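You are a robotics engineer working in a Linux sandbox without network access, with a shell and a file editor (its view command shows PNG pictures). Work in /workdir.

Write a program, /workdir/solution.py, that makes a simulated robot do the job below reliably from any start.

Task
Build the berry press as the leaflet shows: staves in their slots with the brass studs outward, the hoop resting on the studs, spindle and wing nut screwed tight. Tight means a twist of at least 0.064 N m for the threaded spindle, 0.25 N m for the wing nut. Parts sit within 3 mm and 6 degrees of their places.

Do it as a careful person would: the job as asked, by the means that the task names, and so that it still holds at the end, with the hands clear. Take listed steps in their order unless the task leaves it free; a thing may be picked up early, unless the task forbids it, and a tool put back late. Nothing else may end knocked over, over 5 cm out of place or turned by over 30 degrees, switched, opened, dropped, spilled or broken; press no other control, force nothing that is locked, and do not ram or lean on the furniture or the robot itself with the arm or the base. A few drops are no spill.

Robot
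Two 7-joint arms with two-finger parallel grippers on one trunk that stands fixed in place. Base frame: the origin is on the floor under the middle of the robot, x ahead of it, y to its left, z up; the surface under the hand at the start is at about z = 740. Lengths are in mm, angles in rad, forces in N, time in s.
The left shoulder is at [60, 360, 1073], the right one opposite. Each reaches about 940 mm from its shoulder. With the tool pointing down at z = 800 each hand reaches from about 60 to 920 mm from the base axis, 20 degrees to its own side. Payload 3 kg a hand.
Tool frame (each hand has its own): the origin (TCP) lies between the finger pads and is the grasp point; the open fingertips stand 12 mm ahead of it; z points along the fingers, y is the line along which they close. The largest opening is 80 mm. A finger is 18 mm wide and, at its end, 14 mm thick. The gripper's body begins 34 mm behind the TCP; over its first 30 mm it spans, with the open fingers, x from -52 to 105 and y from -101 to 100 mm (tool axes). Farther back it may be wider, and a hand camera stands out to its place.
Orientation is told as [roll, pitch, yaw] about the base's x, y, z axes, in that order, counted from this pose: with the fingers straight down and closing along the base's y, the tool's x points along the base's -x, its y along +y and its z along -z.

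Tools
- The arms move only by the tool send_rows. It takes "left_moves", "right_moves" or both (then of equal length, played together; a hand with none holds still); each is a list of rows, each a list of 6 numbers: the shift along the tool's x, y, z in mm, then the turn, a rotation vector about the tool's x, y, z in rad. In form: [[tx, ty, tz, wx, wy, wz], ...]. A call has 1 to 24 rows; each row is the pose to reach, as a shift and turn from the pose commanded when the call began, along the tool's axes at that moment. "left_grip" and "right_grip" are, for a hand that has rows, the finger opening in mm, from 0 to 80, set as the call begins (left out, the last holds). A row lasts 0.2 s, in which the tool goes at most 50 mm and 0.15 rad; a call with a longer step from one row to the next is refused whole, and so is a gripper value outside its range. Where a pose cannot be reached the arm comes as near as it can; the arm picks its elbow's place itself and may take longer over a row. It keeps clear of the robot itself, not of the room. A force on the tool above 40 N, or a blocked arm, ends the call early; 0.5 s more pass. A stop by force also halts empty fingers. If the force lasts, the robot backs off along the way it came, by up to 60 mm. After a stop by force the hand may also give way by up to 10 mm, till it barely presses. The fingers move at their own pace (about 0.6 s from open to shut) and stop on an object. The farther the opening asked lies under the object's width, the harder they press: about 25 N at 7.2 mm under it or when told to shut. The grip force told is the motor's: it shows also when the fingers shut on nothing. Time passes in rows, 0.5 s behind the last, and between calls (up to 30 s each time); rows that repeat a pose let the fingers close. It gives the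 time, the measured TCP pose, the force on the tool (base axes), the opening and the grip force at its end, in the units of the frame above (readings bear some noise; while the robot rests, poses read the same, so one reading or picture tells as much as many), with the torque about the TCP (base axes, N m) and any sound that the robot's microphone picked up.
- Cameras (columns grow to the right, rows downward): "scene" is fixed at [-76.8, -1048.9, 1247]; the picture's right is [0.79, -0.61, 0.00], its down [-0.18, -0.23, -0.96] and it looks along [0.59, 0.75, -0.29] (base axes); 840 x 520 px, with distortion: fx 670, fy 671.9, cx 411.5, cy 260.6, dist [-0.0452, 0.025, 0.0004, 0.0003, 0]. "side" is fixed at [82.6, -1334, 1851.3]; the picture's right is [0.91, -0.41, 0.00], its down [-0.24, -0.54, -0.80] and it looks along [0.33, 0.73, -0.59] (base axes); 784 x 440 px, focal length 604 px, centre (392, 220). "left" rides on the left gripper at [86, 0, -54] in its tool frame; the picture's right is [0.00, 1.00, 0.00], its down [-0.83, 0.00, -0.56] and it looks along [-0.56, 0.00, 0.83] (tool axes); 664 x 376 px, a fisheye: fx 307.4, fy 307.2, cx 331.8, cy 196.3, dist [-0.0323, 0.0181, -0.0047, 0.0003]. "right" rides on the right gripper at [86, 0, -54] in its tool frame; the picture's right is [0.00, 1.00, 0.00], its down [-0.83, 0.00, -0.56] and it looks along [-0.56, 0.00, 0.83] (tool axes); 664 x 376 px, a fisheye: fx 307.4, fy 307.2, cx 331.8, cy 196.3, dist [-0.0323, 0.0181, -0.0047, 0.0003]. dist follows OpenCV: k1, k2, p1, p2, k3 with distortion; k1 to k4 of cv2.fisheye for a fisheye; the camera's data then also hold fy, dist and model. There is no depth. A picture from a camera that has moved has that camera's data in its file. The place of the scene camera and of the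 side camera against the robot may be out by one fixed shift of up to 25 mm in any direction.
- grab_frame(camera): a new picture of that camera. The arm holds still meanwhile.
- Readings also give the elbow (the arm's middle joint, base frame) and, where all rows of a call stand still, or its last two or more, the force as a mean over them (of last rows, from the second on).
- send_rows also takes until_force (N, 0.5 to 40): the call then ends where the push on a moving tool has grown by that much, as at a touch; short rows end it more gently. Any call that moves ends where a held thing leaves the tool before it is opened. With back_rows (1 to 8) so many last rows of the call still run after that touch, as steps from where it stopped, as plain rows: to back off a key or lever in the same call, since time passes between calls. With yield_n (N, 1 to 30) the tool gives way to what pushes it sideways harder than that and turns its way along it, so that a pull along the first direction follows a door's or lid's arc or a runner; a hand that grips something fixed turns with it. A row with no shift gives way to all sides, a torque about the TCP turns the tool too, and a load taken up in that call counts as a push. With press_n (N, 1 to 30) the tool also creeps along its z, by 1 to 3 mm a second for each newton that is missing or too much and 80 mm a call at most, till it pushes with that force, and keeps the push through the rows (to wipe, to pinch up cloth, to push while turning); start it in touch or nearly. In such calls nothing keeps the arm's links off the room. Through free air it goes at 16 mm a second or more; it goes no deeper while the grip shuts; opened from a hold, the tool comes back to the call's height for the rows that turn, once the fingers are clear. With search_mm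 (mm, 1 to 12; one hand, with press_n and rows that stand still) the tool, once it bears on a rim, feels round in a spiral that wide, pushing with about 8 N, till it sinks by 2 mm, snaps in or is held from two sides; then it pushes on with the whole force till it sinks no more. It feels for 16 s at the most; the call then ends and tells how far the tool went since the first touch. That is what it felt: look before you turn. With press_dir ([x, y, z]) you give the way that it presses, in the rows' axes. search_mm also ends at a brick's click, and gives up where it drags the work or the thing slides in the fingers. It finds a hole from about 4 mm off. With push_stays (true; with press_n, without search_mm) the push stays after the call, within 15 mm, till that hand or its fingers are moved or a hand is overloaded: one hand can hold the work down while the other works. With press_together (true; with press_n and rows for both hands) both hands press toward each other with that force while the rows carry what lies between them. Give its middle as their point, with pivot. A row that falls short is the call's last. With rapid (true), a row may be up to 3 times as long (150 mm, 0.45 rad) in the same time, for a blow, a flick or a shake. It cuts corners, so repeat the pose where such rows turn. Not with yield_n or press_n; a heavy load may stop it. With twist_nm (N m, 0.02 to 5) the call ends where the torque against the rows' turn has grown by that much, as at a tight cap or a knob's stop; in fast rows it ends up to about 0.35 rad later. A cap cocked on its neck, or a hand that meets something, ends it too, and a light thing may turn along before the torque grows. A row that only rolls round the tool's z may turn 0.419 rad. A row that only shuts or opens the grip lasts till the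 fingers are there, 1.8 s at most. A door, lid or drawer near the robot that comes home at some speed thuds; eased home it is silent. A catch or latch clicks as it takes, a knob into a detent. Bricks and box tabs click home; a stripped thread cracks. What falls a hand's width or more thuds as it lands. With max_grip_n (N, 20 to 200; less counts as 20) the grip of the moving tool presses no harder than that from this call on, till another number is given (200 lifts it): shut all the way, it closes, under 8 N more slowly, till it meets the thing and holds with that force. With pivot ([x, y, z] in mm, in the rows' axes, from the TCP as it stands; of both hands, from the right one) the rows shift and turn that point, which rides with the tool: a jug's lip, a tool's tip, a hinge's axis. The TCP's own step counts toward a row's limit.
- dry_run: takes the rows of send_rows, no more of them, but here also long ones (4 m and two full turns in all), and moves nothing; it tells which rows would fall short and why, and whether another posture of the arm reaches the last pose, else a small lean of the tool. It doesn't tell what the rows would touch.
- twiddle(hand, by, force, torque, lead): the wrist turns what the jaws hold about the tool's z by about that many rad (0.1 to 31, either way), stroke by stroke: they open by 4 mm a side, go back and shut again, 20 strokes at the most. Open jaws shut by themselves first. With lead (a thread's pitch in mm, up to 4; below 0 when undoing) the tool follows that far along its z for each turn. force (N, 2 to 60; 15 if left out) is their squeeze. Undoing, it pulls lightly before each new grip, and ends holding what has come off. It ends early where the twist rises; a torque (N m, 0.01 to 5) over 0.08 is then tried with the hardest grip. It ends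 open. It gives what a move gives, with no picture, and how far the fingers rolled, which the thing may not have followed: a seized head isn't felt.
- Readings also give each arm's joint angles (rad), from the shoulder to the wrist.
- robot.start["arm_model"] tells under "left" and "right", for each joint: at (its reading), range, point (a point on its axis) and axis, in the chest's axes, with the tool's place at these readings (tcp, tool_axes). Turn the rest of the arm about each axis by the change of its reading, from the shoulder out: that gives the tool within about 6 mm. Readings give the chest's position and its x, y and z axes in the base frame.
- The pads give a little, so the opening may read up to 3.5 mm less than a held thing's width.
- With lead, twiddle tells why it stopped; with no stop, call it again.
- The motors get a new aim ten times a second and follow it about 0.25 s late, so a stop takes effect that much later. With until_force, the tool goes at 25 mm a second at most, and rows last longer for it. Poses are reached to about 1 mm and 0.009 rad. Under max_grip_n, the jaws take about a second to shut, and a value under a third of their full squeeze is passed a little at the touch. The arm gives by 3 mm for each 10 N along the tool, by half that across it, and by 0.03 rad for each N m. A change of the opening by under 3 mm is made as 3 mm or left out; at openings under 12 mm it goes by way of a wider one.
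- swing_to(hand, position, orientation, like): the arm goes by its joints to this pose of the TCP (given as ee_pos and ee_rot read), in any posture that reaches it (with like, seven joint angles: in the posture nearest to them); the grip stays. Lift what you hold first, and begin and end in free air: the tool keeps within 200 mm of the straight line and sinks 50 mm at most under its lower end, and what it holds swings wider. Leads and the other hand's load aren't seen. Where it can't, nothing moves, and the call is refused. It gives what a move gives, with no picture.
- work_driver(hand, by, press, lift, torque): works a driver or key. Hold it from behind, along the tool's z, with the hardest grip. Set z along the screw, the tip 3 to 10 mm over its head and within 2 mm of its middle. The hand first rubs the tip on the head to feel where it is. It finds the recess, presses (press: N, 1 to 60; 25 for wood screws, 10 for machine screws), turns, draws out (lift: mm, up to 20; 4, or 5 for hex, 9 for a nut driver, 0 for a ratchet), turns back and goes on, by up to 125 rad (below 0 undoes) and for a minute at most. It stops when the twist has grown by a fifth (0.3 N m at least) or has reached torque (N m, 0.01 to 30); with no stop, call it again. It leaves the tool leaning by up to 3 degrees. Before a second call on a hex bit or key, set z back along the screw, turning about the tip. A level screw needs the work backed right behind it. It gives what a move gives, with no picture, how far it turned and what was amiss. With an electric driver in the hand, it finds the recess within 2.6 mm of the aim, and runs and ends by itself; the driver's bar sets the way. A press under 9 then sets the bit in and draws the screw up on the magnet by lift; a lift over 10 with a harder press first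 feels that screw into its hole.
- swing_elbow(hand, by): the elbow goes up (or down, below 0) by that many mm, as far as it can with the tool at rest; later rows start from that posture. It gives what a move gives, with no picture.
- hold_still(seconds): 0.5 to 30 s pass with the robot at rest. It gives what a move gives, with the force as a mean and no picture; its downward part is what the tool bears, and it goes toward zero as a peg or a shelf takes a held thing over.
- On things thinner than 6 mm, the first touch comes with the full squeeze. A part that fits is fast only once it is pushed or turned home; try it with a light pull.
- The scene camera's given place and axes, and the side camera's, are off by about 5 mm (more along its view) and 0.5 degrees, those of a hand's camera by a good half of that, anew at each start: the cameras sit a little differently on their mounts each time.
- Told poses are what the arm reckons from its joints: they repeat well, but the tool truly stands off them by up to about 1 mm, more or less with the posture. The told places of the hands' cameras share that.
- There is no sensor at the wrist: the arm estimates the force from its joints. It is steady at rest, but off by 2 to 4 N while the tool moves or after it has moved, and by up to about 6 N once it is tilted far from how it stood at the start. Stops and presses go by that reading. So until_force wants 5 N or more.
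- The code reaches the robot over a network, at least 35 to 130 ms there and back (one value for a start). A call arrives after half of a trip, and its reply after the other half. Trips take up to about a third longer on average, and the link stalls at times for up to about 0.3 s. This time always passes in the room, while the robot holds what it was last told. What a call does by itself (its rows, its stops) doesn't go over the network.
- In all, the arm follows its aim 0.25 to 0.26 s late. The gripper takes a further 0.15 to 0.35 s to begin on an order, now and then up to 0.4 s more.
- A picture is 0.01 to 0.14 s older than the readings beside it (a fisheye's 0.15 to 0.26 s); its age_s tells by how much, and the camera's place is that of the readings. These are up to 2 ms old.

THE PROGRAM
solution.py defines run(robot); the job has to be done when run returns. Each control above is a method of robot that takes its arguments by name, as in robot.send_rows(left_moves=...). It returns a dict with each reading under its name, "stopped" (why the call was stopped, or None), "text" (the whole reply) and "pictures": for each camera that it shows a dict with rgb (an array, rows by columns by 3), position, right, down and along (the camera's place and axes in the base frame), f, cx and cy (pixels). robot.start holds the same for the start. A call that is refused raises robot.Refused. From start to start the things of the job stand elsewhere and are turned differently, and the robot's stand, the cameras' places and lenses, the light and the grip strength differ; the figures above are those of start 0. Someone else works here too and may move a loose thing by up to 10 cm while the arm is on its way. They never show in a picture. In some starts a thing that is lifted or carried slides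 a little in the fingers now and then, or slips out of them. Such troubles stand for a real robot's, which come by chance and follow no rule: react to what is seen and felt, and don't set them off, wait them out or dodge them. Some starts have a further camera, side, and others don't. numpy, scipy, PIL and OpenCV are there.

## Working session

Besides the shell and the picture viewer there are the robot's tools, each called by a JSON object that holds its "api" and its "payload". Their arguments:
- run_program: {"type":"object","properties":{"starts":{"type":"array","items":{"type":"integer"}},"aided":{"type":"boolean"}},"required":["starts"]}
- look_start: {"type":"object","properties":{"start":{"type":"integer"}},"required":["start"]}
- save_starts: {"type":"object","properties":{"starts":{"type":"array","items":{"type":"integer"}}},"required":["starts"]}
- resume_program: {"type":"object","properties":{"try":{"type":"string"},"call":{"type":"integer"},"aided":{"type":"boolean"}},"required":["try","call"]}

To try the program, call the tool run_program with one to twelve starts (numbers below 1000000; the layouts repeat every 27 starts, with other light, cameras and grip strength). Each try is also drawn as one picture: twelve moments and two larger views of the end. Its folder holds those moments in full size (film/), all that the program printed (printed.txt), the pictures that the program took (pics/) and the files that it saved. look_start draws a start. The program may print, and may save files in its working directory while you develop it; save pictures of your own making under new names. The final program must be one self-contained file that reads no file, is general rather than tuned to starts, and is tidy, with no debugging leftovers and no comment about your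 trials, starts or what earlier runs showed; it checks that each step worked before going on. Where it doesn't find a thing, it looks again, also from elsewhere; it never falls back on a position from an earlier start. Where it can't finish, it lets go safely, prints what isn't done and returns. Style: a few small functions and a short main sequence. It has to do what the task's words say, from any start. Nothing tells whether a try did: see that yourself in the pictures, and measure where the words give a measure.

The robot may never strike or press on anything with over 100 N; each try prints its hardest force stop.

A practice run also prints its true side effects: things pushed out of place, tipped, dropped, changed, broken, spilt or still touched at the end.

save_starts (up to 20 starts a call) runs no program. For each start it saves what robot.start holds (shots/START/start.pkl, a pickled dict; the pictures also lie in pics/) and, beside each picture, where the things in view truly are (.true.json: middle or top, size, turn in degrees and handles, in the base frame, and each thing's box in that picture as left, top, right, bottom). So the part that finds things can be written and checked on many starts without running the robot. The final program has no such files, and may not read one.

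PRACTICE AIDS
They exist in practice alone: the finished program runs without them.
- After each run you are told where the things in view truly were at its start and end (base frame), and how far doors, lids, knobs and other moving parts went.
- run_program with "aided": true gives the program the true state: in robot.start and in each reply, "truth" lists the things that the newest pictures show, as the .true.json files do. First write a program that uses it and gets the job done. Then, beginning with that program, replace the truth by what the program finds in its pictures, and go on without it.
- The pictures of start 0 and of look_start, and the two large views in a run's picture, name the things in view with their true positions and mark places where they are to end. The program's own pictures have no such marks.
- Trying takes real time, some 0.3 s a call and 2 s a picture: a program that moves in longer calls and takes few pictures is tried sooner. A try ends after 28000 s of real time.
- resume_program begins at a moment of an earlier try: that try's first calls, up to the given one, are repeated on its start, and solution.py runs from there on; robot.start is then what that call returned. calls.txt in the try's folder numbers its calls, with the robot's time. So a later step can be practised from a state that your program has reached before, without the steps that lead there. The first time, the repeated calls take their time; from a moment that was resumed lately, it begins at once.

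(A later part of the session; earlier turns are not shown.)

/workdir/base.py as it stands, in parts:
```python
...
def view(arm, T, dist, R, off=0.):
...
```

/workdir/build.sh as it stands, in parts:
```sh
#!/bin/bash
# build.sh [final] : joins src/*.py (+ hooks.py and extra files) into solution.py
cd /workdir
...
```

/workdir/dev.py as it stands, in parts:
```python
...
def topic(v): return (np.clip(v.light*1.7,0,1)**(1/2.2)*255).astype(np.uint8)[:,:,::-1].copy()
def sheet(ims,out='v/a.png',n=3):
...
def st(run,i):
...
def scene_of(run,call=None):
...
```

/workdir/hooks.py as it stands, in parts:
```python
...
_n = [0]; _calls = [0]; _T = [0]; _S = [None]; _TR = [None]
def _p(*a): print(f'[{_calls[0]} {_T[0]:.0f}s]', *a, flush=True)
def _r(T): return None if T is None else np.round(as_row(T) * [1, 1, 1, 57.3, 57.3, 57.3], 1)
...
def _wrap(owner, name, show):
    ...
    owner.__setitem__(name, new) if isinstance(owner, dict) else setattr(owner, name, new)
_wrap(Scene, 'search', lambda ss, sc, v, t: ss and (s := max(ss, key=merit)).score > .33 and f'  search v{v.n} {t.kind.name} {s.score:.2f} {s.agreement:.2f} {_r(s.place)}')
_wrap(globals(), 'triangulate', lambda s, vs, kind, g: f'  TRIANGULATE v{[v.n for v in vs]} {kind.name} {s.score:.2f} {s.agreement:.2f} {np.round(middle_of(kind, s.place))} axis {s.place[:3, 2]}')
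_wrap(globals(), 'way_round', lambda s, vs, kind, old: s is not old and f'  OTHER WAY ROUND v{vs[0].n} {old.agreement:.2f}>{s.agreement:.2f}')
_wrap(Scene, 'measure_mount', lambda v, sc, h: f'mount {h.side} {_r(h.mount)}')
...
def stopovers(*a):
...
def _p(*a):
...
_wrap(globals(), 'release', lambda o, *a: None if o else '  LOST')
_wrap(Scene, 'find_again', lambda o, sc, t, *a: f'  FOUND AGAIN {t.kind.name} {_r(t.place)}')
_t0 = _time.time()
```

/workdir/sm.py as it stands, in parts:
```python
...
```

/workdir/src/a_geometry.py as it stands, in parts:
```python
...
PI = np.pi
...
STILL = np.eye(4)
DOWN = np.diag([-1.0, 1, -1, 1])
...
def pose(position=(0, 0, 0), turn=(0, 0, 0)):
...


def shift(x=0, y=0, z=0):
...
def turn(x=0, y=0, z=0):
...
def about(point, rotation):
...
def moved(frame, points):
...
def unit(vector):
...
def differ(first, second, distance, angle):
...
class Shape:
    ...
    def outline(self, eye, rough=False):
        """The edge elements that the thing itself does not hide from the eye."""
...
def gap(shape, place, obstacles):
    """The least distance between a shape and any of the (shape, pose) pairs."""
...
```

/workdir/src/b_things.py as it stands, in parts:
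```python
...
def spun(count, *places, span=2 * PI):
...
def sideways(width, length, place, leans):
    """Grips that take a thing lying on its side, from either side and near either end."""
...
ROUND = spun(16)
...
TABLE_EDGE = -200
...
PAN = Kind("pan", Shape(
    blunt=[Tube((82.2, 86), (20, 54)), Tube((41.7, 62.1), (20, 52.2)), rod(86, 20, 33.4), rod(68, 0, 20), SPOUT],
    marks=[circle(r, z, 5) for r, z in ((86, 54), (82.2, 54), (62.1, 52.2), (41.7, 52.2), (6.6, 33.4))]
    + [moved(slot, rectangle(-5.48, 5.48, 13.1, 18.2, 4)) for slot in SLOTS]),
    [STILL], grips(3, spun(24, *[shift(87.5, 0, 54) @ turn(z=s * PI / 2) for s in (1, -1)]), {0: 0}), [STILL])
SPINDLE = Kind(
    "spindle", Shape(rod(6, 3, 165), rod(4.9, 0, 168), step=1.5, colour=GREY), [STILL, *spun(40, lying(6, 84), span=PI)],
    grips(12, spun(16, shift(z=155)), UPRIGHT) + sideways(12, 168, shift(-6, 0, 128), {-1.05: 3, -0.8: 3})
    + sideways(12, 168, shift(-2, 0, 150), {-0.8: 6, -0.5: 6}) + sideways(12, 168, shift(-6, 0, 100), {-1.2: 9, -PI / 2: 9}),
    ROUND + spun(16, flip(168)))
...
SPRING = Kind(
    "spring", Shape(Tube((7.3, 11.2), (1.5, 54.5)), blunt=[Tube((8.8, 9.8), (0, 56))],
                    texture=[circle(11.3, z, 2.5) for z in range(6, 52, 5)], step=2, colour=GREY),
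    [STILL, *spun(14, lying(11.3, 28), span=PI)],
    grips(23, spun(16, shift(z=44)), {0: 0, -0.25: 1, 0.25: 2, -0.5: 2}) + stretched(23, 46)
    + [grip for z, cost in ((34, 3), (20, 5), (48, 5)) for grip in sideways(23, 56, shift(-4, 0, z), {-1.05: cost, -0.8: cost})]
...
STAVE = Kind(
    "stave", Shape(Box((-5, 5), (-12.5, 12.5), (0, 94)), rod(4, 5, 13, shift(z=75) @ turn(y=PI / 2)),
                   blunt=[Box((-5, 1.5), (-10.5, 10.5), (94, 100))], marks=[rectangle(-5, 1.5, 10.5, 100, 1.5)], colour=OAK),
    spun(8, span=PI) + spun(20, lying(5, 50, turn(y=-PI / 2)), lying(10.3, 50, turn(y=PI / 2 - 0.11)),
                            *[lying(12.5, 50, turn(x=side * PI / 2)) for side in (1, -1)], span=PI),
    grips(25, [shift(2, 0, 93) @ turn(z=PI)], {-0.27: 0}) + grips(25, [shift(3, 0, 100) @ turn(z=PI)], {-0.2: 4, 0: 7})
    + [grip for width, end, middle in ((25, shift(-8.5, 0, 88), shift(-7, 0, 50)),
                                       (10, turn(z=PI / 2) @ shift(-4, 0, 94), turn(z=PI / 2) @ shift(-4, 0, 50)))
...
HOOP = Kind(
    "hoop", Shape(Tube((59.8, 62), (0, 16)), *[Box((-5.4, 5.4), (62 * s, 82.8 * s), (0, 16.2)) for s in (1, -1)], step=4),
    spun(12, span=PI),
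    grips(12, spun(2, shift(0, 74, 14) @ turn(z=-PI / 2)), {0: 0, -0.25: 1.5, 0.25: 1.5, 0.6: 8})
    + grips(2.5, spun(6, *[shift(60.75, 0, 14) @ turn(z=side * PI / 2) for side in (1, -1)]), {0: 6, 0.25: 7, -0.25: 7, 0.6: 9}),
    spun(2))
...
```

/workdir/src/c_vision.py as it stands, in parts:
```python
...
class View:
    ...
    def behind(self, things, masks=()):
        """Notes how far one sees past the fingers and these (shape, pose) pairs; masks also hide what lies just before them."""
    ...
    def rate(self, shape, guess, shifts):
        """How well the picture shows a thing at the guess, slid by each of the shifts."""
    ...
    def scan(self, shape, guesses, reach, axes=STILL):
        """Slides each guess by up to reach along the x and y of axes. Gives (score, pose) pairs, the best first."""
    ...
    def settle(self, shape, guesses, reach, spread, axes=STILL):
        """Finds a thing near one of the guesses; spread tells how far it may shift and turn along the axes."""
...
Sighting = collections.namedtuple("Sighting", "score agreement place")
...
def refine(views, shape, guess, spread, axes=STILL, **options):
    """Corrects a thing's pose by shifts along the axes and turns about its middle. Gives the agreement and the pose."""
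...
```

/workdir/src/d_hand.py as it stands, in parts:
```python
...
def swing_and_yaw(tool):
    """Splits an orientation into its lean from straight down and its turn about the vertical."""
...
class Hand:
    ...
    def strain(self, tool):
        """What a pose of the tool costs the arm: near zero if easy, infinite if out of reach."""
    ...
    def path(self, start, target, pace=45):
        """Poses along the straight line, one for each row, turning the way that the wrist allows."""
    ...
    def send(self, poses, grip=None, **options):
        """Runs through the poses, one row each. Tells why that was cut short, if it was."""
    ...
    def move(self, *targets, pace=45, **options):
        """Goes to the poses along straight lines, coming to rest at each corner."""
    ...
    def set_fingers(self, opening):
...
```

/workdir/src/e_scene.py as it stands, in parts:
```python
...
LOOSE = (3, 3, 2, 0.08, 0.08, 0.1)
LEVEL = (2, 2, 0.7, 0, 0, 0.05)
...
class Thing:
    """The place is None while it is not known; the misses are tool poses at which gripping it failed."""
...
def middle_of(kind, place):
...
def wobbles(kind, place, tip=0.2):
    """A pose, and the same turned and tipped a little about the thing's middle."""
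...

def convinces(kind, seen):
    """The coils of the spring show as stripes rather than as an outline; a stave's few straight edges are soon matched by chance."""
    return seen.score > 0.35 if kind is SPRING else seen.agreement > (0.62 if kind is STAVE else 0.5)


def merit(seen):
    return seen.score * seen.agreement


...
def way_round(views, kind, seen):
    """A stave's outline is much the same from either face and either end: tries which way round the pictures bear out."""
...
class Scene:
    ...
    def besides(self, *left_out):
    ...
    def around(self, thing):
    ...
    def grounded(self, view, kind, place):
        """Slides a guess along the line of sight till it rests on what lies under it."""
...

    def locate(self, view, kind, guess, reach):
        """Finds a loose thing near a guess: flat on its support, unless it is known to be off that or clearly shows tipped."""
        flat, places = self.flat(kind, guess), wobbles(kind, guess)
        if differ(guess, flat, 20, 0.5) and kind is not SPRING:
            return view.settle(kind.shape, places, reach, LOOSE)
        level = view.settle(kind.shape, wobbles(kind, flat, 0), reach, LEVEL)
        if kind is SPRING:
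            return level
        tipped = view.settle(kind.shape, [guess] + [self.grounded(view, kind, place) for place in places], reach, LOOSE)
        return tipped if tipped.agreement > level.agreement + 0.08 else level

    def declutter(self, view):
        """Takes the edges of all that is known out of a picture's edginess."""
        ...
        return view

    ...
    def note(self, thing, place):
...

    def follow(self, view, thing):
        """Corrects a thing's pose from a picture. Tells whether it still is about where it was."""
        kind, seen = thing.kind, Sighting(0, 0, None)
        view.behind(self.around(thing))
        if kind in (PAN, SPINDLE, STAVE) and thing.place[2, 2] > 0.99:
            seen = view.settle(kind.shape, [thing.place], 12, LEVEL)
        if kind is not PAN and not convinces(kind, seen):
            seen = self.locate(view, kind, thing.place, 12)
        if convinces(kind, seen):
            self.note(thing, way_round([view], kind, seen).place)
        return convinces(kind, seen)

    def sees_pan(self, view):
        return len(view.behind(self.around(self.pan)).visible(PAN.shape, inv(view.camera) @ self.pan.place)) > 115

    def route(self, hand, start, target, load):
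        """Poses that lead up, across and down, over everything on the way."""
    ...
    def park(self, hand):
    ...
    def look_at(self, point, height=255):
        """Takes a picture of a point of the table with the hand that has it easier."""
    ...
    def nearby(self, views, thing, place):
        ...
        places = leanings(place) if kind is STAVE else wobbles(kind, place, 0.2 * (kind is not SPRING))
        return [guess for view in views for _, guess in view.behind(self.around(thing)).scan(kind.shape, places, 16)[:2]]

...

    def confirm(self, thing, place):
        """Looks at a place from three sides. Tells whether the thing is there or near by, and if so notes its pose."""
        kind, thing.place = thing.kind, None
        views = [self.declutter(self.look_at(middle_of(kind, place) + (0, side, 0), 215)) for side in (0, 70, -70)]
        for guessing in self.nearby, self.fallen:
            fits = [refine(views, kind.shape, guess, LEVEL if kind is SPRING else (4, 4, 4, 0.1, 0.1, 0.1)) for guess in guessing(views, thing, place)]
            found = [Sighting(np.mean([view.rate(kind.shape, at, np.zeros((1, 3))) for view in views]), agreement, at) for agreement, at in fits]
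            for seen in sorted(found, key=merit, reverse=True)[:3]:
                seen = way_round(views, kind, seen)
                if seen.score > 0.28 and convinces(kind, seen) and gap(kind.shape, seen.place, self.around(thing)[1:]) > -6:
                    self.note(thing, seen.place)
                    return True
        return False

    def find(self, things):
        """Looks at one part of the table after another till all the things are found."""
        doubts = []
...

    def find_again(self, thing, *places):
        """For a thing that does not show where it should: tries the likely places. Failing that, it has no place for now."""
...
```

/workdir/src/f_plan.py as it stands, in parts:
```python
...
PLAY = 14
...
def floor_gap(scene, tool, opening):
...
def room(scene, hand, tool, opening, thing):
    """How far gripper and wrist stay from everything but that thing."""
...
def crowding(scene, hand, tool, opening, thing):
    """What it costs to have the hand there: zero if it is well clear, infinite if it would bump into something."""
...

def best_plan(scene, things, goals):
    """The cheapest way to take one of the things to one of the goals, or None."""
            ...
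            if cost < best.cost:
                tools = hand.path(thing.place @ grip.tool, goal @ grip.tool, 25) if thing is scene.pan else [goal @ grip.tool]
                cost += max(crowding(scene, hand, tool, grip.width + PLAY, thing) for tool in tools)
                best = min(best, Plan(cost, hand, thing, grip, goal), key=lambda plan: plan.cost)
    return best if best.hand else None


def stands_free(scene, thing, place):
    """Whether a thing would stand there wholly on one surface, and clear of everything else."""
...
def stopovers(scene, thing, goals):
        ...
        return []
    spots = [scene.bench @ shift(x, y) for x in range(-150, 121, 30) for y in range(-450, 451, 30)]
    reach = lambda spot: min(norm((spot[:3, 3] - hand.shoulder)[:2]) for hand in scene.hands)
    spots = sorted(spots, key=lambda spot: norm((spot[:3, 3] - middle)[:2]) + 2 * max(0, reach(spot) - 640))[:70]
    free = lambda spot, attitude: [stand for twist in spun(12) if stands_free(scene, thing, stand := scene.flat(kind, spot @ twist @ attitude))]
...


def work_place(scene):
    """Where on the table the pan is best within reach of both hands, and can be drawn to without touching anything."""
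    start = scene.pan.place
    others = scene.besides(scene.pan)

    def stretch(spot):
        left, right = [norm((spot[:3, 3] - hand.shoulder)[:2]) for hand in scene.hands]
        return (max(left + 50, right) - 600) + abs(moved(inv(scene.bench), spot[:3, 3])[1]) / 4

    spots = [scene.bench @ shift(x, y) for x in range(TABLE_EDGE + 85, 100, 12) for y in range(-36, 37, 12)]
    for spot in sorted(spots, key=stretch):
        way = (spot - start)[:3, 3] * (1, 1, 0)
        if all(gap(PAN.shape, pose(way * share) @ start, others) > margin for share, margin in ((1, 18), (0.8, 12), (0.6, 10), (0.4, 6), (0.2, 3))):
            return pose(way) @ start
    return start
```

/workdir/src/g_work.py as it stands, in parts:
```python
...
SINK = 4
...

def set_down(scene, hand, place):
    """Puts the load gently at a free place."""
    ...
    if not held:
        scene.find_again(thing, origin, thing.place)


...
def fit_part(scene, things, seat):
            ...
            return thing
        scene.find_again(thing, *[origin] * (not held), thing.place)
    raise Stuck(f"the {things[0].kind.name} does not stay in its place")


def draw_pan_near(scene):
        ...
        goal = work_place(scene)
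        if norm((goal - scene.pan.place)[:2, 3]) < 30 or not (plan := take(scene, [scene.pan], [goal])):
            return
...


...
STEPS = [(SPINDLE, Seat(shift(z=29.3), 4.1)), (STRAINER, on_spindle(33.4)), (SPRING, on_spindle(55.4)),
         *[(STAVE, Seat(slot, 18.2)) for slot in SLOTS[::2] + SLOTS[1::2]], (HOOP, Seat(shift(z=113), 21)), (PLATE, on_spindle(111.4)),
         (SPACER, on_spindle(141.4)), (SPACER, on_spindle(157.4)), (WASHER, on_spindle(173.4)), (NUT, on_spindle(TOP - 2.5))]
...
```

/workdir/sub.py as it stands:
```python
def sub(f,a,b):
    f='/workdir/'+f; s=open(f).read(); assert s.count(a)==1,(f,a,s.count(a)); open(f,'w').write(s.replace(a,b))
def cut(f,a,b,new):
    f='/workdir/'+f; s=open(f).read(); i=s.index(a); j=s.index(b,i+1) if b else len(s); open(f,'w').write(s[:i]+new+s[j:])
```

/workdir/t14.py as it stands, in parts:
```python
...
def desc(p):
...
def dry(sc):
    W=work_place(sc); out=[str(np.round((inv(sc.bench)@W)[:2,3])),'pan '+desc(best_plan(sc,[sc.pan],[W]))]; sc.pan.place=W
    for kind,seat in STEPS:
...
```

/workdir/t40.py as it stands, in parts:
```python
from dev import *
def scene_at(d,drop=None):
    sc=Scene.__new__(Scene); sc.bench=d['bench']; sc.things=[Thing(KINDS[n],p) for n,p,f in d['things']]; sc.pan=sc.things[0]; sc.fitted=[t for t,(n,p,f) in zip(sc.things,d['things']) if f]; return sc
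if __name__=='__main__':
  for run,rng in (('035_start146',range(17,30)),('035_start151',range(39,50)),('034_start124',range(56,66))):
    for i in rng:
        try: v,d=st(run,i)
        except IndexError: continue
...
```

```bash
cd /workdir && cat > /tmp/e6.py <<'EOF'
from sub import *
cut('src/e_scene.py','def convinces(','def merit(','''def convinces(kind, seen):
    """The coils of the spring show as stripes rather than as an outline."""
    return seen.agreement > 0.5 or kind is SPRING and seen.score > 0.36


''')
cut('src/e_scene.py','    def locate(','    def declutter(','''    def locate(self, view, kind, guess, reach):
        """Finds a loose thing near a guess: flat on its support, unless it is known to lie higher or clearly shows tipped."""
        flat, places = self.flat(kind, guess), wobbles(kind, guess)
        if differ(guess, flat, 20, 0.5):
            return view.settle(kind.shape, [guess], 5, LOOSE)
        level = view.settle(kind.shape, wobbles(kind, flat, 0), reach, LEVEL)
        if kind is SPRING:
            return level
        tipped = view.settle(kind.shape, [guess] + [self.grounded(view, kind, place) for place in places], reach, LOOSE)
        return tipped if tipped.agreement > level.agreement + 0.08 else level

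''')
cut('src/e_scene.py','    def follow(','    def sees_pan(','''    def follow(self, view, thing):
        """Corrects a thing's pose from a picture. Tells whether it still is about where it was."""
        kind = thing.kind
        view.behind(self.around(thing))
        if kind in (PAN, SPINDLE, STAVE):
            seen = view.settle(kind.shape, [thing.place], *((12, LEVEL) if thing.place[2, 2] > 0.998 else (5, LOOSE)))
        else:
            seen = self.locate(view, kind, thing.place, 12)
        if convinces(kind, seen):
            self.note(thing, way_round([view], kind, seen).place)
        return convinces(kind, seen)

''')
sub('src/e_scene.py','''        return [guess for view in views for _, guess in view.behind(self.around(thing)).scan(kind.shape, places, 16)[:2]]''',
'''        return [place] + [guess for view in views for _, guess in view.behind(self.around(thing)).scan(kind.shape, places, 16)[:2]]''')
cut('src/e_scene.py','    def confirm(','    def find(self','''    def confirm(self, thing, place):
        """Looks at a place from three sides. Tells whether the thing is there or near by, and if so notes its pose."""
        kind, middle, thing.place = thing.kind, middle_of(thing.kind, place), None
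        height = np.clip(2 * (middle[2] - self.bench[2, 3]) + 100, 215, 300)
        views = [self.declutter(self.look_at(middle + (0, side, 0), height)) for side in (0, 70, -70)]
        score, agreement = {STAVE.name: (0.33, 0.62), SPINDLE.name: (0.28, 0.55), SPRING.name: (0.35, 0.3)}.get(kind.name, (0.45, 0.5))
        for guessing in self.nearby, self.fallen:
            fits = [refine(views, kind.shape, guess, LEVEL if kind is SPRING else (4, 4, 4, 0.1, 0.1, 0.1)) for guess in guessing(views, thing, place)]
            found = [Sighting(np.mean([view.rate(kind.shape, at, np.zeros((1, 3))) for view in views]), share, at) for share, at in fits]
            seen = way_round(views, kind, max(found, key=merit))
            if seen.score > score and seen.agreement > agreement:
                self.note(thing, seen.place)
                return True
        return False

''')
cut('src/b_things.py','''    + [grip for width, end, middle in''','''    [STILL])
HOOP''','''    + sideways(25, 100, shift(-8.5, 0, 88), {-0.45: 12, -0.8: 11, -1: 12}) + sideways(25, 100, shift(-7, 0, 50), {-1.2: 14, -PI / 2: 14})
    + sideways(10, 100, turn(z=PI / 2) @ shift(-2, 0, 94), {0.7: 10, 0.35: 9, 0: 9, -0.35: 9, -0.7: 10, -1: 12})
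    + sideways(10, 100, turn(z=PI / 2) @ shift(-4, 0, 50), {-1.2: 14, -PI / 2: 14}),
''')
EOF
PYTHONPATH=/workdir python3 /tmp/e6.py
cat > t50.py <<'EOF'
from t48 import *
from t14 import desc
def scene_for(n):
    run,k,idx,vs,origin,loss=D[n]; sc=scene_of(run) if glob.glob(f'runs/{run}/state*') else None
    d=st(run,vs[0])[1]; s=scene_at(d); ref=scene_of('035_start135'); s.hands=ref.hands
    for h in s.hands: h.aim=h.home
    loose=[t for t in s.things if t.kind is STAVE and t not in s.fitted]
    P=[P for t,ag,P in GT[n][1] if not any(norm((P-f.place)[:3,3])<8 for f in s.fitted)]
    for t,p in zip(loose,P): t.place=p if p[2,2]<.995 else about(middle_of(STAVE,p),-swing_and_yaw(p@DOWN)[0])@p
    for kind,seat in STEPS[:3]:
        t=[t for t in s.things if t.kind is kind][0]
        if t not in s.fitted: t.place=s.pan.place@seat.place@shift(z=-7*(kind is SPINDLE)); s.fitted.append(t)
    return s
def dryfit(sc):
    out=[]
    for kind,seat in STEPS[len(sc.fitted):13]:
        ths=[t for t in sc.things if t.kind is kind and t not in sc.fitted]; goals=[sc.pan.place@shift(z=seat.entry-SINK)@seat.place]
        for _ in range(4):
            p=best_plan(sc,ths,goals)
            if p: break
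            t0=time.time()
            for t in ths:
                q=best_plan(sc,[t],stopovers(sc,t,goals))
                if q: break
            if not q: return ' '.join(out)+' DEAD '+str([round(np.degrees(np.arccos(t.place[2,2]))) for t in ths])
            out.append(f'[{np.degrees(np.arccos(t.place[2,2])):.0f}>{np.degrees(np.arccos(min(1,q.goal[2,2]))):.0f} w{q.grip.width} {desc(q)} {time.time()-t0:.0f}s]'); t.place=q.goal
        tl=np.degrees(np.arccos(min(1,p.thing.place[2,2]))); out.append(desc(p)+(f'w{p.grip.width}' if p.grip.width!=25 else '')+(f'({tl:.0f})' if tl>3 else '')); p.thing.place=sc.pan.place@seat.place; sc.fitted.append(p.thing)
    return ' '.join(out)
if __name__=='__main__':
    for n in [int(a) for a in sys.argv[1:]]: print(n,dryfit(scene_for(n)),flush=True)
EOF
(python3 t50.py 3 4 13 14 25 34 36 > /tmp/o0 2>&1 & python3 t50.py 45 47 66 68 75 76 > /tmp/o1 2>&1; wait); cat /tmp/o0 /tmp/o1
```

```text
3 r1 l10 l4 l3 l2 l9 l16w10(51) l17w10(40) l16w10 l6(23)
/workdir/t50.py:26: RuntimeWarning: invalid value encountered in arccos
  out.append(f'[{np.degrees(np.arccos(t.place[2,2])):.0f}>{np.degrees(np.arccos(min(1,q.goal[2,2]))):.0f} w{q.grip.width} {desc(q)} {time.time()-t0:.0f}s]'); t.place=q.goal
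4 r1 l7 l16w10(41) [nan>0 w10 l14 1s] l0(24) l3 l9(52) l19w10 l6 l17w10(25) l6(32)
13 r3 r3 r4 l2 l2 l9 l15 l7 [18>0 w10 l14 2s] l6 l8
14 l1 r3 r4 l2 l0 l18w10 l17w10(21) l7(32) [18>0 w10 l15 1s] l6 l8
25 r2 r3 r1 l2 l2 l8 r9 l8 r23w10 l6(20)
34 l2 l9 l12 l7 [0>0 w10 l11 2s] l6(19) l6
36 l0(20) r8(9) l11 l7 l7 l6
45 l3 r3 l4 l3 l2 l9 l10 l8 l6 DEAD [109]
47 l1 l7 l4(12) l2 l0 l9 l12 l7 l20w10(87) DEAD [110]
66 r3 r3 r1 l2 l2 l10 l14 l9 l9 l7(16)
68 r1 r3 r1 l0(27) l2 l10 l16(17) l7 r20w10 l6(18)
75 r3 r3 r3 l3 l2 r8 r7 r10 l6 DEAD [126]
/workdir/t50.py:26: RuntimeWarning: invalid value encountered in arccos
  out.append(f'[{np.degrees(np.arccos(t.place[2,2])):.0f}>{np.degrees(np.arccos(min(1,q.goal[2,2]))):.0f} w{q.grip.width} {desc(q)} {time.time()-t0:.0f}s]'); t.place=q.goal
76 r2 r3 r1 l3 l2 r8 r8 [nan>0 w10 l13 1s] l17w10(21) l6 DEAD [125]
```

```bash
cd /workdir && cat > t51.py <<'EOF'
from t50 import *
for n in (45,75):
    sc=scene_for(n); th=min([t for t in sc.things if t.kind is STAVE],key=lambda t:t.place[2,2])
    for t in sc.things:
        if t.kind is STAVE and t is not th: t.place=None
    print(n,np.round(inv(sc.bench)@th.place,2)[:3].tolist())
    rows=[]
    for k,g in enumerate(STAVE.grips):
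        tool=th.place@g.tool
        for h in sc.hands:
            s=h.strain(tool)
            if s<np.inf: rows.append((k,g.width,h.side[0],round(s,1),round(floor_gap(sc,tool,g.width+PLAY),1),round(room(sc,h,tool,g.width+PLAY,th),1),round(norm(swing_and_yaw(tool)[0]),2)))
    print(rows)
    middle=middle_of(STAVE,th.place)
    print(desc(best_plan(sc,[th],[about(middle,(0,0,a))@shift(z=150)@th.place for a in around(4)])))
    spot=sc.bench@shift(30,210); free=lambda spot,att:[stand for tw in spun(12) if stands_free(sc,th,stand:=sc.flat(STAVE,spot@tw@att))]
    for spot in (sc.bench@shift(0,90),sc.bench@shift(30,0),sc.bench@shift(0,-60),sc.bench@shift(-120,450)):
        F=free(spot,pose(-middle)@th.place); print(len(F),len(free(spot,STILL)),desc(best_plan(sc,[th],F)),[desc(best_plan(sc,[Thing(STAVE,s)],free(spot,STILL))) for s in F])
EOF
python3 t51.py
```

```text
45 [[0.07, -0.98, 0.18, -53.85], [-0.32, -0.19, -0.93, 166.6], [0.95, 0.0, -0.32, 38.18]]
[(7, 25, 'r', np.float64(1.6), np.float64(-8.5), np.float64(-22.1), np.float64(1.1)), (8, 25, 'l', np.float64(3.8), np.float64(3.9), np.float64(-22.4), np.float64(0.9)), (8, 25, 'r', np.float64(1.6), np.float64(3.9), np.float64(-22.4), np.float64(0.9)), (9, 25, 'l', np.float64(0.5), np.float64(8.3), np.float64(24.1), np.float64(0.79)), (10, 25, 'l', np.float64(1.1), np.float64(8.7), np.float64(37.1), np.float64(0.44)), (11, 25, 'l', np.float64(1.9), np.float64(9.6), np.float64(41.8), np.float64(0.24)), (17, 25, 'l', np.float64(0.0), np.float64(4.9), np.float64(-34.9), np.float64(0.7)), (17, 25, 'r', np.float64(3.5), np.float64(4.9), np.float64(-25.6), np.float64(0.7)), (18, 25, 'l', np.float64(0.0), np.float64(7.1), np.float64(-0.9), np.float64(0.33)), (18, 25, 'r', np.float64(6.9), np.float64(7.1), np.float64(-44.1),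 np.float64(0.33)), (19, 25, 'l', np.float64(3.2), np.float64(7.2), np.float64(8.9), np.float64(0.04)), (20, 25, 'l', np.float64(5.0), np.float64(7.1), np.float64(-11.5), np.float64(0.33)), (20, 25, 'r', np.float64(3.9), np.float64(7.1), np.float64(-44.1), np.float64(0.33)), (36, 10, 'l', np.float64(3.8), np.float64(-24.6), np.float64(18.0), np.float64(1.26)), (37, 10, 'l', np.float64(5.9), np.float64(-23.5), np.float64(9.2), np.float64(1.24)), (38, 10, 'l', np.float64(4.4), np.float64(-24.7), np.float64(-3.9), np.float64(1.26)), (42, 10, 'l', np.float64(0.0), np.float64(-24.7), np.float64(6.1), np.float64(1.26)), (43, 10, 'l', np.float64(0.0), np.float64(-23.5), np.float64(22.5), np.float64(1.24)), (44, 10, 'l', np.float64(0.0), np.float64(-24.6), np.float64(39.9), np.float64(1.26))]
l13
1 12 NONE ['NONE']
7 12 l22 ['r20', 'NONE', 'l20', 'NONE', 'NONE', 'NONE', 'NONE']
4 12 NONE ['NONE', 'NONE', 'NONE', 'NONE']
4 12 l15 ['l14', 'l14', 'l15', 'NONE']
75 [[0.42, -0.61, -0.67, -162.35], [-0.42, -0.79, 0.45, 110.07], [-0.8, 0.09, -0.59, 62.19]]
[(5, 25, 'l', np.float64(0.1), np.float64(-16.6), np.float64(59.6), np.float64(1.2)), (5, 25, 'r', np.float64(0.0), np.float64(-16.6), np.float64(57.2), np.float64(1.2)), (12, 25, 'l', np.float64(0.3), np.float64(31.8), np.float64(-7.0), np.float64(0.5)), (12, 25, 'r', np.float64(0.5), np.float64(31.8), np.float64(-7.0), np.float64(0.5)), (13, 25, 'l', np.float64(0.0), np.float64(31.2), np.float64(4.0), np.float64(0.17)), (13, 25, 'r', np.float64(0.7), np.float64(31.2), np.float64(4.0), np.float64(0.17)), (14, 25, 'l', np.float64(0.0), np.float64(31.6), np.float64(2.1), np.float64(0.11)), (14, 25, 'r', np.float64(0.9), np.float64(31.6), np.float64(2.1), np.float64(0.11)), (15, 25, 'r', np.float64(0.0), np.float64(16.9), np.float64(27.4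), np.float64(1.0)), (16, 25, 'r', np.float64(0.0), np.float64(21.7), np.float64(27.8), np.float64(0.64)), (21, 25, 'l', np.float64(0.0), np.float64(22.9), np.float64(30.0), np.float64(0.28)), (21, 25, 'r', np.float64(1.5), np.float64(22.9), np.float64(30.0), np.float64(0.28)), (22, 25, 'r', np.float64(3.0), np.float64(7.9), np.float64(27.8), np.float64(0.64)), (35, 10, 'r', np.float64(3.5), np.float64(-12.3), np.float64(-18.5), np.float64(1.04)), (36, 10, 'r', np.float64(5.6), np.float64(-6.5), np.float64(-25.5), np.float64(0.95)), (37, 10, 'r', np.float64(4.7), np.float64(-6.0), np.float64(-21.0), np.float64(0.94)), (43, 10, 'r', np.float64(0.0), np.float64(-5.7), np.float64(-19.2), np.float64(0.94)), (44, 10, 'r', np.float64(0.0), np.float64(-6.1), np.float64(-23.9), np.float64(0.95)), (45, 10, 'r', np.float64(0.0), np.float64(-11.9), np.float64(-21.6), np.float64(1.04)), (46, 10, 'l', np.float64(4.0), np.float64(-18.6), np.float64(-21.7), np.float64(1.16)), (46, 10, 'r', np.float64(0.0), np.float64(-18.6), np.float64(-21.7), np.float64(1.16)), (53, 10, 'l', np.float64(0.8), np.float64(-24.7), np.float64(-22.4), np.float64(1.27)), (53, 10, 'r', np.float64(0.1), np.float64(-24.7), np.float64(-22.4), np.float64(1.27))]
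l13
0 12 NONE []
6 12 r21 ['NONE', 'r17', 'r16', 'NONE', 'NONE', 'NONE']
6 12 NONE ['NONE', 'NONE', 'r15', 'NONE', 'NONE', 'NONE']
4 12 l14 ['l20', 'l14', 'l13', 'l13']
```

```bash
cd /workdir && cat > /tmp/e7.py <<'EOF'
from sub import *
sub('src/f_plan.py','for x in range(-150, 121, 30) for y in range(-450, 451, 30)]','for x in range(-140, 121, 40) for y in range(-480, 481, 40)]')
sub('src/f_plan.py','reach(spot) - 640))[:70]','reach(spot) - 640))')
sub('src/g_work.py','''def set_down(scene, hand, place):''','''def recover(scene, thing, origin):
    """Seeks a thing that has slipped out: under where it was last held, and where it came from."""
    below = scene.flat(thing.kind, thing.place)
    scene.find_again(thing, *[below] * (norm((below - origin)[:2, 3]) > 50), origin)


def set_down(scene, hand, place):''')
sub('src/g_work.py','scene.find_again(thing, origin, thing.place)','recover(scene, thing, origin)')
sub('src/g_work.py','''        scene.find_again(thing, *[origin] * (not held), thing.place)
''','''        scene.find_again(thing, thing.place) if held else recover(scene, thing, origin)
''')
cut('hooks.py',"_wrap(Scene, 'search'","_wrap(globals(), 'way_round'",'''_wrap(Scene, 'search', lambda s, sc, v, t: s.score > .33 and f'  search v{v.n} {t.kind.name} {s.score:.2f} {s.agreement:.2f} {_r(s.place)}')
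_wrap(Scene, 'confirm', lambda o, sc, t, p: f'  CONFIRM v{_n[0] - 2} {t.kind.name} {o} {_wr[0].score:.2f} {_wr[0].agreement:.2f} {np.round(middle_of(t.kind, _wr[0].place))} axis {_wr[0].place[:3, 2]} from {np.round(middle_of(t.kind, p))}')
_wr = [None]
_wrap(globals(), 'way_round', lambda s, *a: _wr.__setitem__(0, s))
''')
cut('hooks.py',"_wrap(Scene, 'find_again'","_t0 =","")
sub('sm.py','AGAIN','CONFIRM|ROUND|FORCED')
EOF
PYTHONPATH=/workdir python3 /tmp/e7.py; sed -i 's/np.arccos(t.place\[2,2\])/np.arccos(min(1,t.place[2,2]))/g' t50.py
(python3 t50.py 45 47 > /tmp/o0 2>&1 & python3 t50.py 75 76 > /tmp/o1 2>&1; wait); cat /tmp/o0 /tmp/o1; grep -v steer runs/037_start209/log.txt | sed -n '14,26p' | cut -c1-170
```

```text
45 l3 r3 l4 l3 l2 l9 l10 l8 l6 [109>90 w25 l27 17s] r23(90)
47 l1 l7 l4(12) l2 l0 l9 l12 l7 l20w10(87) [110>90 w25 l28 18s] r23(90)
75 r3 r3 r3 l3 l2 r8 r7 r10 l6 [126>84 w25 l14 57s] [84>0 w25 l20 1s] l9
76 r2 r3 r1 l3 l2 r8 r8 [0>0 w10 l11 3s] l17w10(21) l6 [125>84 w25 l14 55s] [84>0 w25 l20 2s] l9
[40 88s] plan pan left cost 0.2 at [821. 149. 740.] lean 0.00>0.00 wound 0.2>0.3
[47 102s]   took, opening 3.6 off [0.1 0.  0.5 0.  0.  0. ]
[53 111s] pan [637.9 138.5 739.6   0.    0.  173.1]
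[53 111s] plan pan left cost 0.1 at [638. 139. 740.] lean 0.00>0.00 wound 0.4>0.3
[60 120s]   took, opening 2.9 off [ 0.3 -0.   0.5  0.   0.2 -0. ]
[61 122s]   ! send l F passed its limit at 40 N (the readings are from after the stop) [578.2, 93.4, 793.9] [5.1, 4.0, 1.6] 2.9  stopped in row 4 (left hand): the force o
[66 127s] pan [644.6 144.3 739.7   0.    0.  172.5]
[78 141s] calibrated left [-0.   0.3 -0.1  0.2 -0.  -0. ] pan [644.1 144.6 739.7   0.    0.  172.5]
[83 152s]   follow v18 pan True 0.98 [645.  143.7 740.3] tilt 0 d [-0.9  0.7  0.6  0.   0.  -0.2]
[91 162s] calibrated right [-0.2  0.3 -0.1  0.2  0.1 -0. ] pan [644.7 144.1 739.9   0.    0.  172.4]
[134 216s] REFS [21, 22, 23, 24, 25, 26, 27, 28, 29, 30]
[134 216s] === spindle (cpu 39 wall 360)
[134 216s] plan spindle right cost 1.2 at [ 850. -218.  749.] lean 0.25>0.25 wound -0.5>0.0
```

```bash
cd /workdir && cat > t52.py <<'EOF'
from t40 import *
ims=[]
for i in (10,11,12,13):
    v,d=st('037_start209',i); sc=scene_at(d); sc.hands=scene_of('037_start209').hands
    print(i,np.round((inv(sc.bench)@sc.pan.place)[:3,3]),np.round((inv(sc.bench)@work_place(sc))[:3,3]),np.round((inv(sc.bench)@v.tool)[:3,3]),[ (t['name'][:9],t['centre'],t['tilt']) for t in d['truth'] if 'pan' in t['name']])
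    ims.append(cv2.resize(topic(v)[::-1,::-1],(500,283)))
sheet(ims,n=2)
EOF
python3 t52.py; grep -n "^ *\(59\|60\|61\|62\)\b" runs/037_start209/calls.txt | cut -c1-250
```

```text
10 [79.  7.  1.] [-115.   24.    1.] [-140.  261.  255.] [('berry pre', [805.0, 148.0, 767.0], 0)]
11 [79.  7.  1.] [-115.   24.    1.] [  6. -41. 105.] [('berry pre', [805.0, 148.0, 767.0], 0)]
12 [-109.   19.    2.] [-115.   24.    2.] [-215.   39.  256.] [('berry pre', [622.0, 141.0, 767.0], 0)]
13 [-104.   -2.    0.] [-67.  36.   0.] [-174.  -55.  105.] [('berry pre', [622.0, 141.0, 767.0], 0)]
59:59 119.3 s send_rows
60:60 120.4 s send_rows
61:61 121.7 s send_rows
62:62 123.0 s send_rows
```

View /workdir/v/a.png

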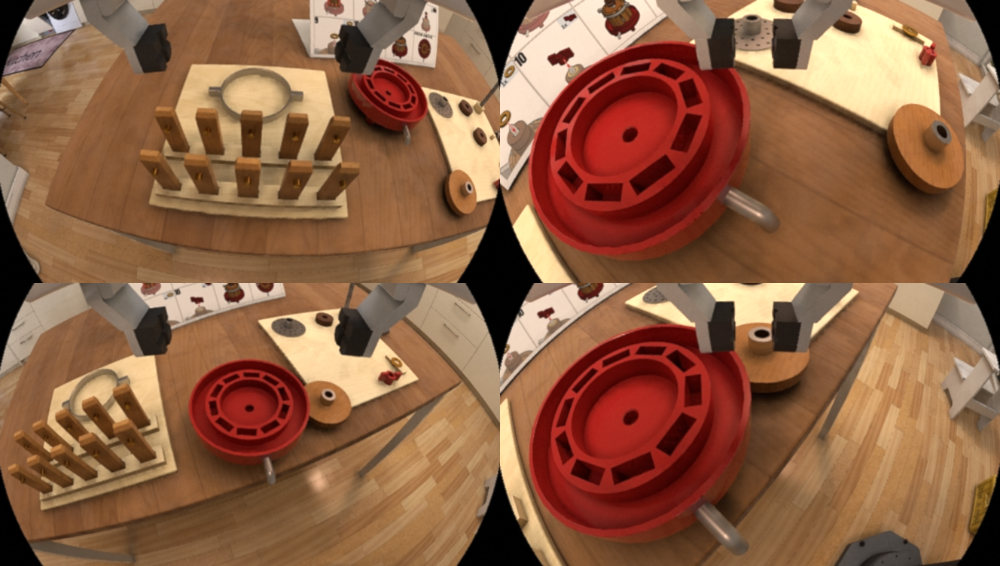

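```bash
cd /workdir && cat > /tmp/e8.py <<'EOF'
from sub import *
sub('src/f_plan.py','''                tools = hand.path(thing.place @ grip.tool, goal @ grip.tool, 25) if thing is scene.pan else [goal @ grip.tool]
                cost += max(crowding(scene, hand, tool, grip.width + PLAY, thing) for tool in tools)
''','''                cost += dragging(scene, hand, grip, goal) if thing is scene.pan else crowding(scene, hand, goal @ grip.tool, grip.width + PLAY, thing)
''')
sub('src/f_plan.py','''def best_plan(''','''def dragging(scene, hand, grip, goal):
    """What it costs to slide the pan to a goal; it runs straight only if it trails behind the hand."""
    start, pan = scene.pan.place @ grip.tool, scene.pan.place
    aside = norm(unit((start - pan)[:2, 3]) - unit((goal - pan)[:2, 3]))
    return 5 * aside + max(crowding(scene, hand, tool, grip.width + PLAY, scene.pan) for tool in hand.path(start, goal @ grip.tool, 25))


def best_plan(''')
cut('src/f_plan.py','def work_place(',None,'''def work_place(scene):
    """Where the pan is best within reach of both hands and can be drawn to without touching anything; None if that gains little."""
    start, others = scene.pan.place, scene.besides(scene.pan)

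    def stretch(spot):
        left, right = [norm((spot[:3, 3] - hand.shoulder)[:2]) for hand in scene.hands]
        return max(left + 50, right) + abs(moved(inv(scene.bench), spot[:3, 3])[1]) / 4

    spots = [scene.bench @ shift(x, y) for x in range(TABLE_EDGE + 85, 100, 12) for y in range(-36, 37, 12)]
    for spot in sorted([spot for spot in spots if stretch(spot) < stretch(start) - 30], key=stretch):
        way = (spot - start)[:3, 3] * (1, 1, 0)
        if all(gap(PAN.shape, pose(way * share) @ start, others) > margin for share, margin in ((1, 18), (0.8, 12), (0.6, 10), (0.4, 6), (0.2, 3))):
            return pose(way) @ start


''')
sub('src/g_work.py','if norm((goal - scene.pan.place)[:2, 3]) < 30 or not (plan','if goal is None or not (plan')
sub('t14.py',"'pan '+desc(best_plan(sc,[sc.pan],[W]))]","'pan '+desc(p:=best_plan(sc,[sc.pan],[W]))+' %.1f'%norm(unit((sc.pan.place@p.grip.tool-sc.pan.place)[:2,3])-unit((W-sc.pan.place)[:2,3]))]")
EOF
PYTHONPATH=/workdir python3 /tmp/e8.py
cat > force.py <<'EOF'
import random
_rnd = random.Random(); _left = [4]
_CHANCE = {'stave': 0.2, 'spindle': 0.25}
_go = Scene.go
def _forced(sc, hand, target, grip=None):
    load = hand.load
    if load and load.thing.kind is not PAN and _left[0] and norm((hand.tool @ load.hold - load.origin)[:3, 3]) < 8 and _rnd.random() < _CHANCE.get(load.thing.kind.name, 0.12):
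        _left[0] -= 1; sc.park(sc.hands[hand is sc.hands[0]])
        up, across, _ = sc.route(hand, hand.aim, target, load)
        if _rnd.random() < 0.8 and load.thing.kind is not SPINDLE: hand.move(shift(z=_rnd.uniform(30, 150)) @ hand.aim)
        else:
            rows = hand.path(up, across); hand.move(up); hand.send(rows[:_rnd.randint(1, max(1, len(rows) - 2))])
        _p('  FORCED DROP', load.thing.kind.name, np.round((hand.tool @ load.hold - load.origin)[:3, 3]))
        hand.set_fingers(80); hand.set_fingers(0)
        return 'the held thing left the tool'
    return _go(sc, hand, target, grip)
Scene.go = _forced
_run = run
def run(robot):
    _rnd.seed(int(robot.start['left_ee_pos'][0] * 10)); _run(robot)
EOF
./build.sh force.py; (python3 t14.py $(seq 0 2 26) > /tmp/o0 2>&1 & python3 t14.py $(seq 1 2 26) > /tmp/o1 2>&1; wait); sort -n /tmp/o0 /tmp/o1 | awk '{printf "%s %s%s%s %s %s%s; ", $1,$2,$3,$4,$5,$6,$7} /NONE|VIA|Error/{print "\n",$0}'
```

```text
1447 solution.py
0 [-115.36.]pan r2/0.0 0.1spin; 1 [-115.0.]pan l0/0.0 0.0spin; 2 [-115.36.]pan l2/0.0 0.1spin; 3 [-115.36.]pan l5/0.0 0.1spin; 4 [-115.0.]pan l1/0.0 0.1spin; 5 [-115.36.]pan r0/0.0 0.0spin; 6 [-115.36.]pan r5/0.0 0.2spin; 7 [-115.36.]pan r2/0.0 0.1spin; 8 [-115.36.]pan r0/0.0 0.0spin; 9 [-115.36.]pan r1/0.0 0.1spin; 10 [-115.36.]pan r1/0.0 0.0spin; 11 [-115.36.]pan r1/0.0 0.0spin; 12 [-115.0.]pan l1/0.0 0.1spin; 13 [-115.0.]pan l1/0.0 0.0spin; 14 [-115.36.]pan r1/0.0 0.1spin; 15 [-115.36.]pan r1/0.0 0.1spin; 16 [-115.36.]pan r1/0.0 0.1spin; 17 [-115.36.]pan r1/0.0 0.0spin; 18 [-115.12.]pan l0/0.0 0.0spin; 19 [-103.12.]pan l1/0.0 0.1spin; 20 [-115.24.]pan l1/0.0 0.1spin; 21 [-115.36.]pan r1/0.0 0.1spin; 22 [-115.36.]pan r1/0.0 0.1spin; 23 [-115.36.]pan r1/0.0 0.0spin; 24 [-115.36.]pan r0/0.0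 0.0spin; 25 [-115.36.]pan r1/0.0 0.1spin; 26 [-115.36.]pan r0/0.0 0.0spin; 
```

```bash
cd /workdir && cat build.sh && cat force.py && wc -l src/*.py && ls
```

```text
#!/bin/bash
# build.sh [final] : joins src/*.py (+ hooks.py and extra files) into solution.py
cd /workdir
if [ "$1" = final ]; then cat src/*.py > solution.py; else cat src/*.py hooks.py "$@" > solution.py; fi
python3 -c "import solution" && wc -l solution.py
import random
_rnd = random.Random(); _left = [4]
_CHANCE = {'stave': 0.2, 'spindle': 0.25}
_go = Scene.go
def _forced(sc, hand, target, grip=None):
    load = hand.load
    if load and load.thing.kind is not PAN and _left[0] and norm((hand.tool @ load.hold - load.origin)[:3, 3]) < 8 and _rnd.random() < _CHANCE.get(load.thing.kind.name, 0.12):
        _left[0] -= 1; sc.park(sc.hands[hand is sc.hands[0]])
        up, across, _ = sc.route(hand, hand.aim, target, load)
        if _rnd.random() < 0.8 and load.thing.kind is not SPINDLE: hand.move(shift(z=_rnd.uniform(30, 150)) @ hand.aim)
        else:
            rows = hand.path(up, across); hand.move(up); hand.send(rows[:_rnd.randint(1, max(1, len(rows) - 2))])
        _p('  FORCED DROP', load.thing.kind.name, np.round((hand.tool @ load.hold - load.origin)[:3, 3]))
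        hand.set_fingers(80); hand.set_fingers(0)
        return 'the held thing left the tool'
    return _go(sc, hand, target, grip)
Scene.go = _forced
_run = run
def run(robot):
    _rnd.seed(int(robot.start['left_ee_pos'][0] * 10)); _run(robot)
  163 src/a_geometry.py
  139 src/b_things.py
  191 src/c_vision.py
  113 src/d_hand.py
  310 src/e_scene.py
  107 src/f_plan.py
  311 src/g_work.py
 1334 total
ALL.pkl
G.pkl
GT34.pkl
K.pkl
base.py
build.sh
collect.py
dev.py
drop.py
eng0.py
force.py
fv.py
gt.py
hooks.py
mont.py
old
pics
probes.py
refit.py
res.sh
runs
shots
show.py
sm.py
solution.py
springs.pkl
src
src_035
start0
stavegt.pkl
sub.py
summ.py
t1.py
t10.py
t11.py
t12.py
t13.py
t14.py
t2.py
t20.py
t21.py
t22.py
t23.py
t24.py
t25.py
t26.py
t26s.py
t26v.py
t27.py
t28.py
t29.py
t3.py
t30.py
t31.py
t32.py
t33.py
t34.py
t35.py
t36.py
t37.py
t4.py
t40.py
t41.py
t42.py
t43.py
t44.py
t45.py
t46.py
t47.py
t48.py
t49.py
t5.py
t50.py
t51.py
t52.py
t6.py
t7.py
t8.py
t9.py
v
vis0.py
zoom.py
```

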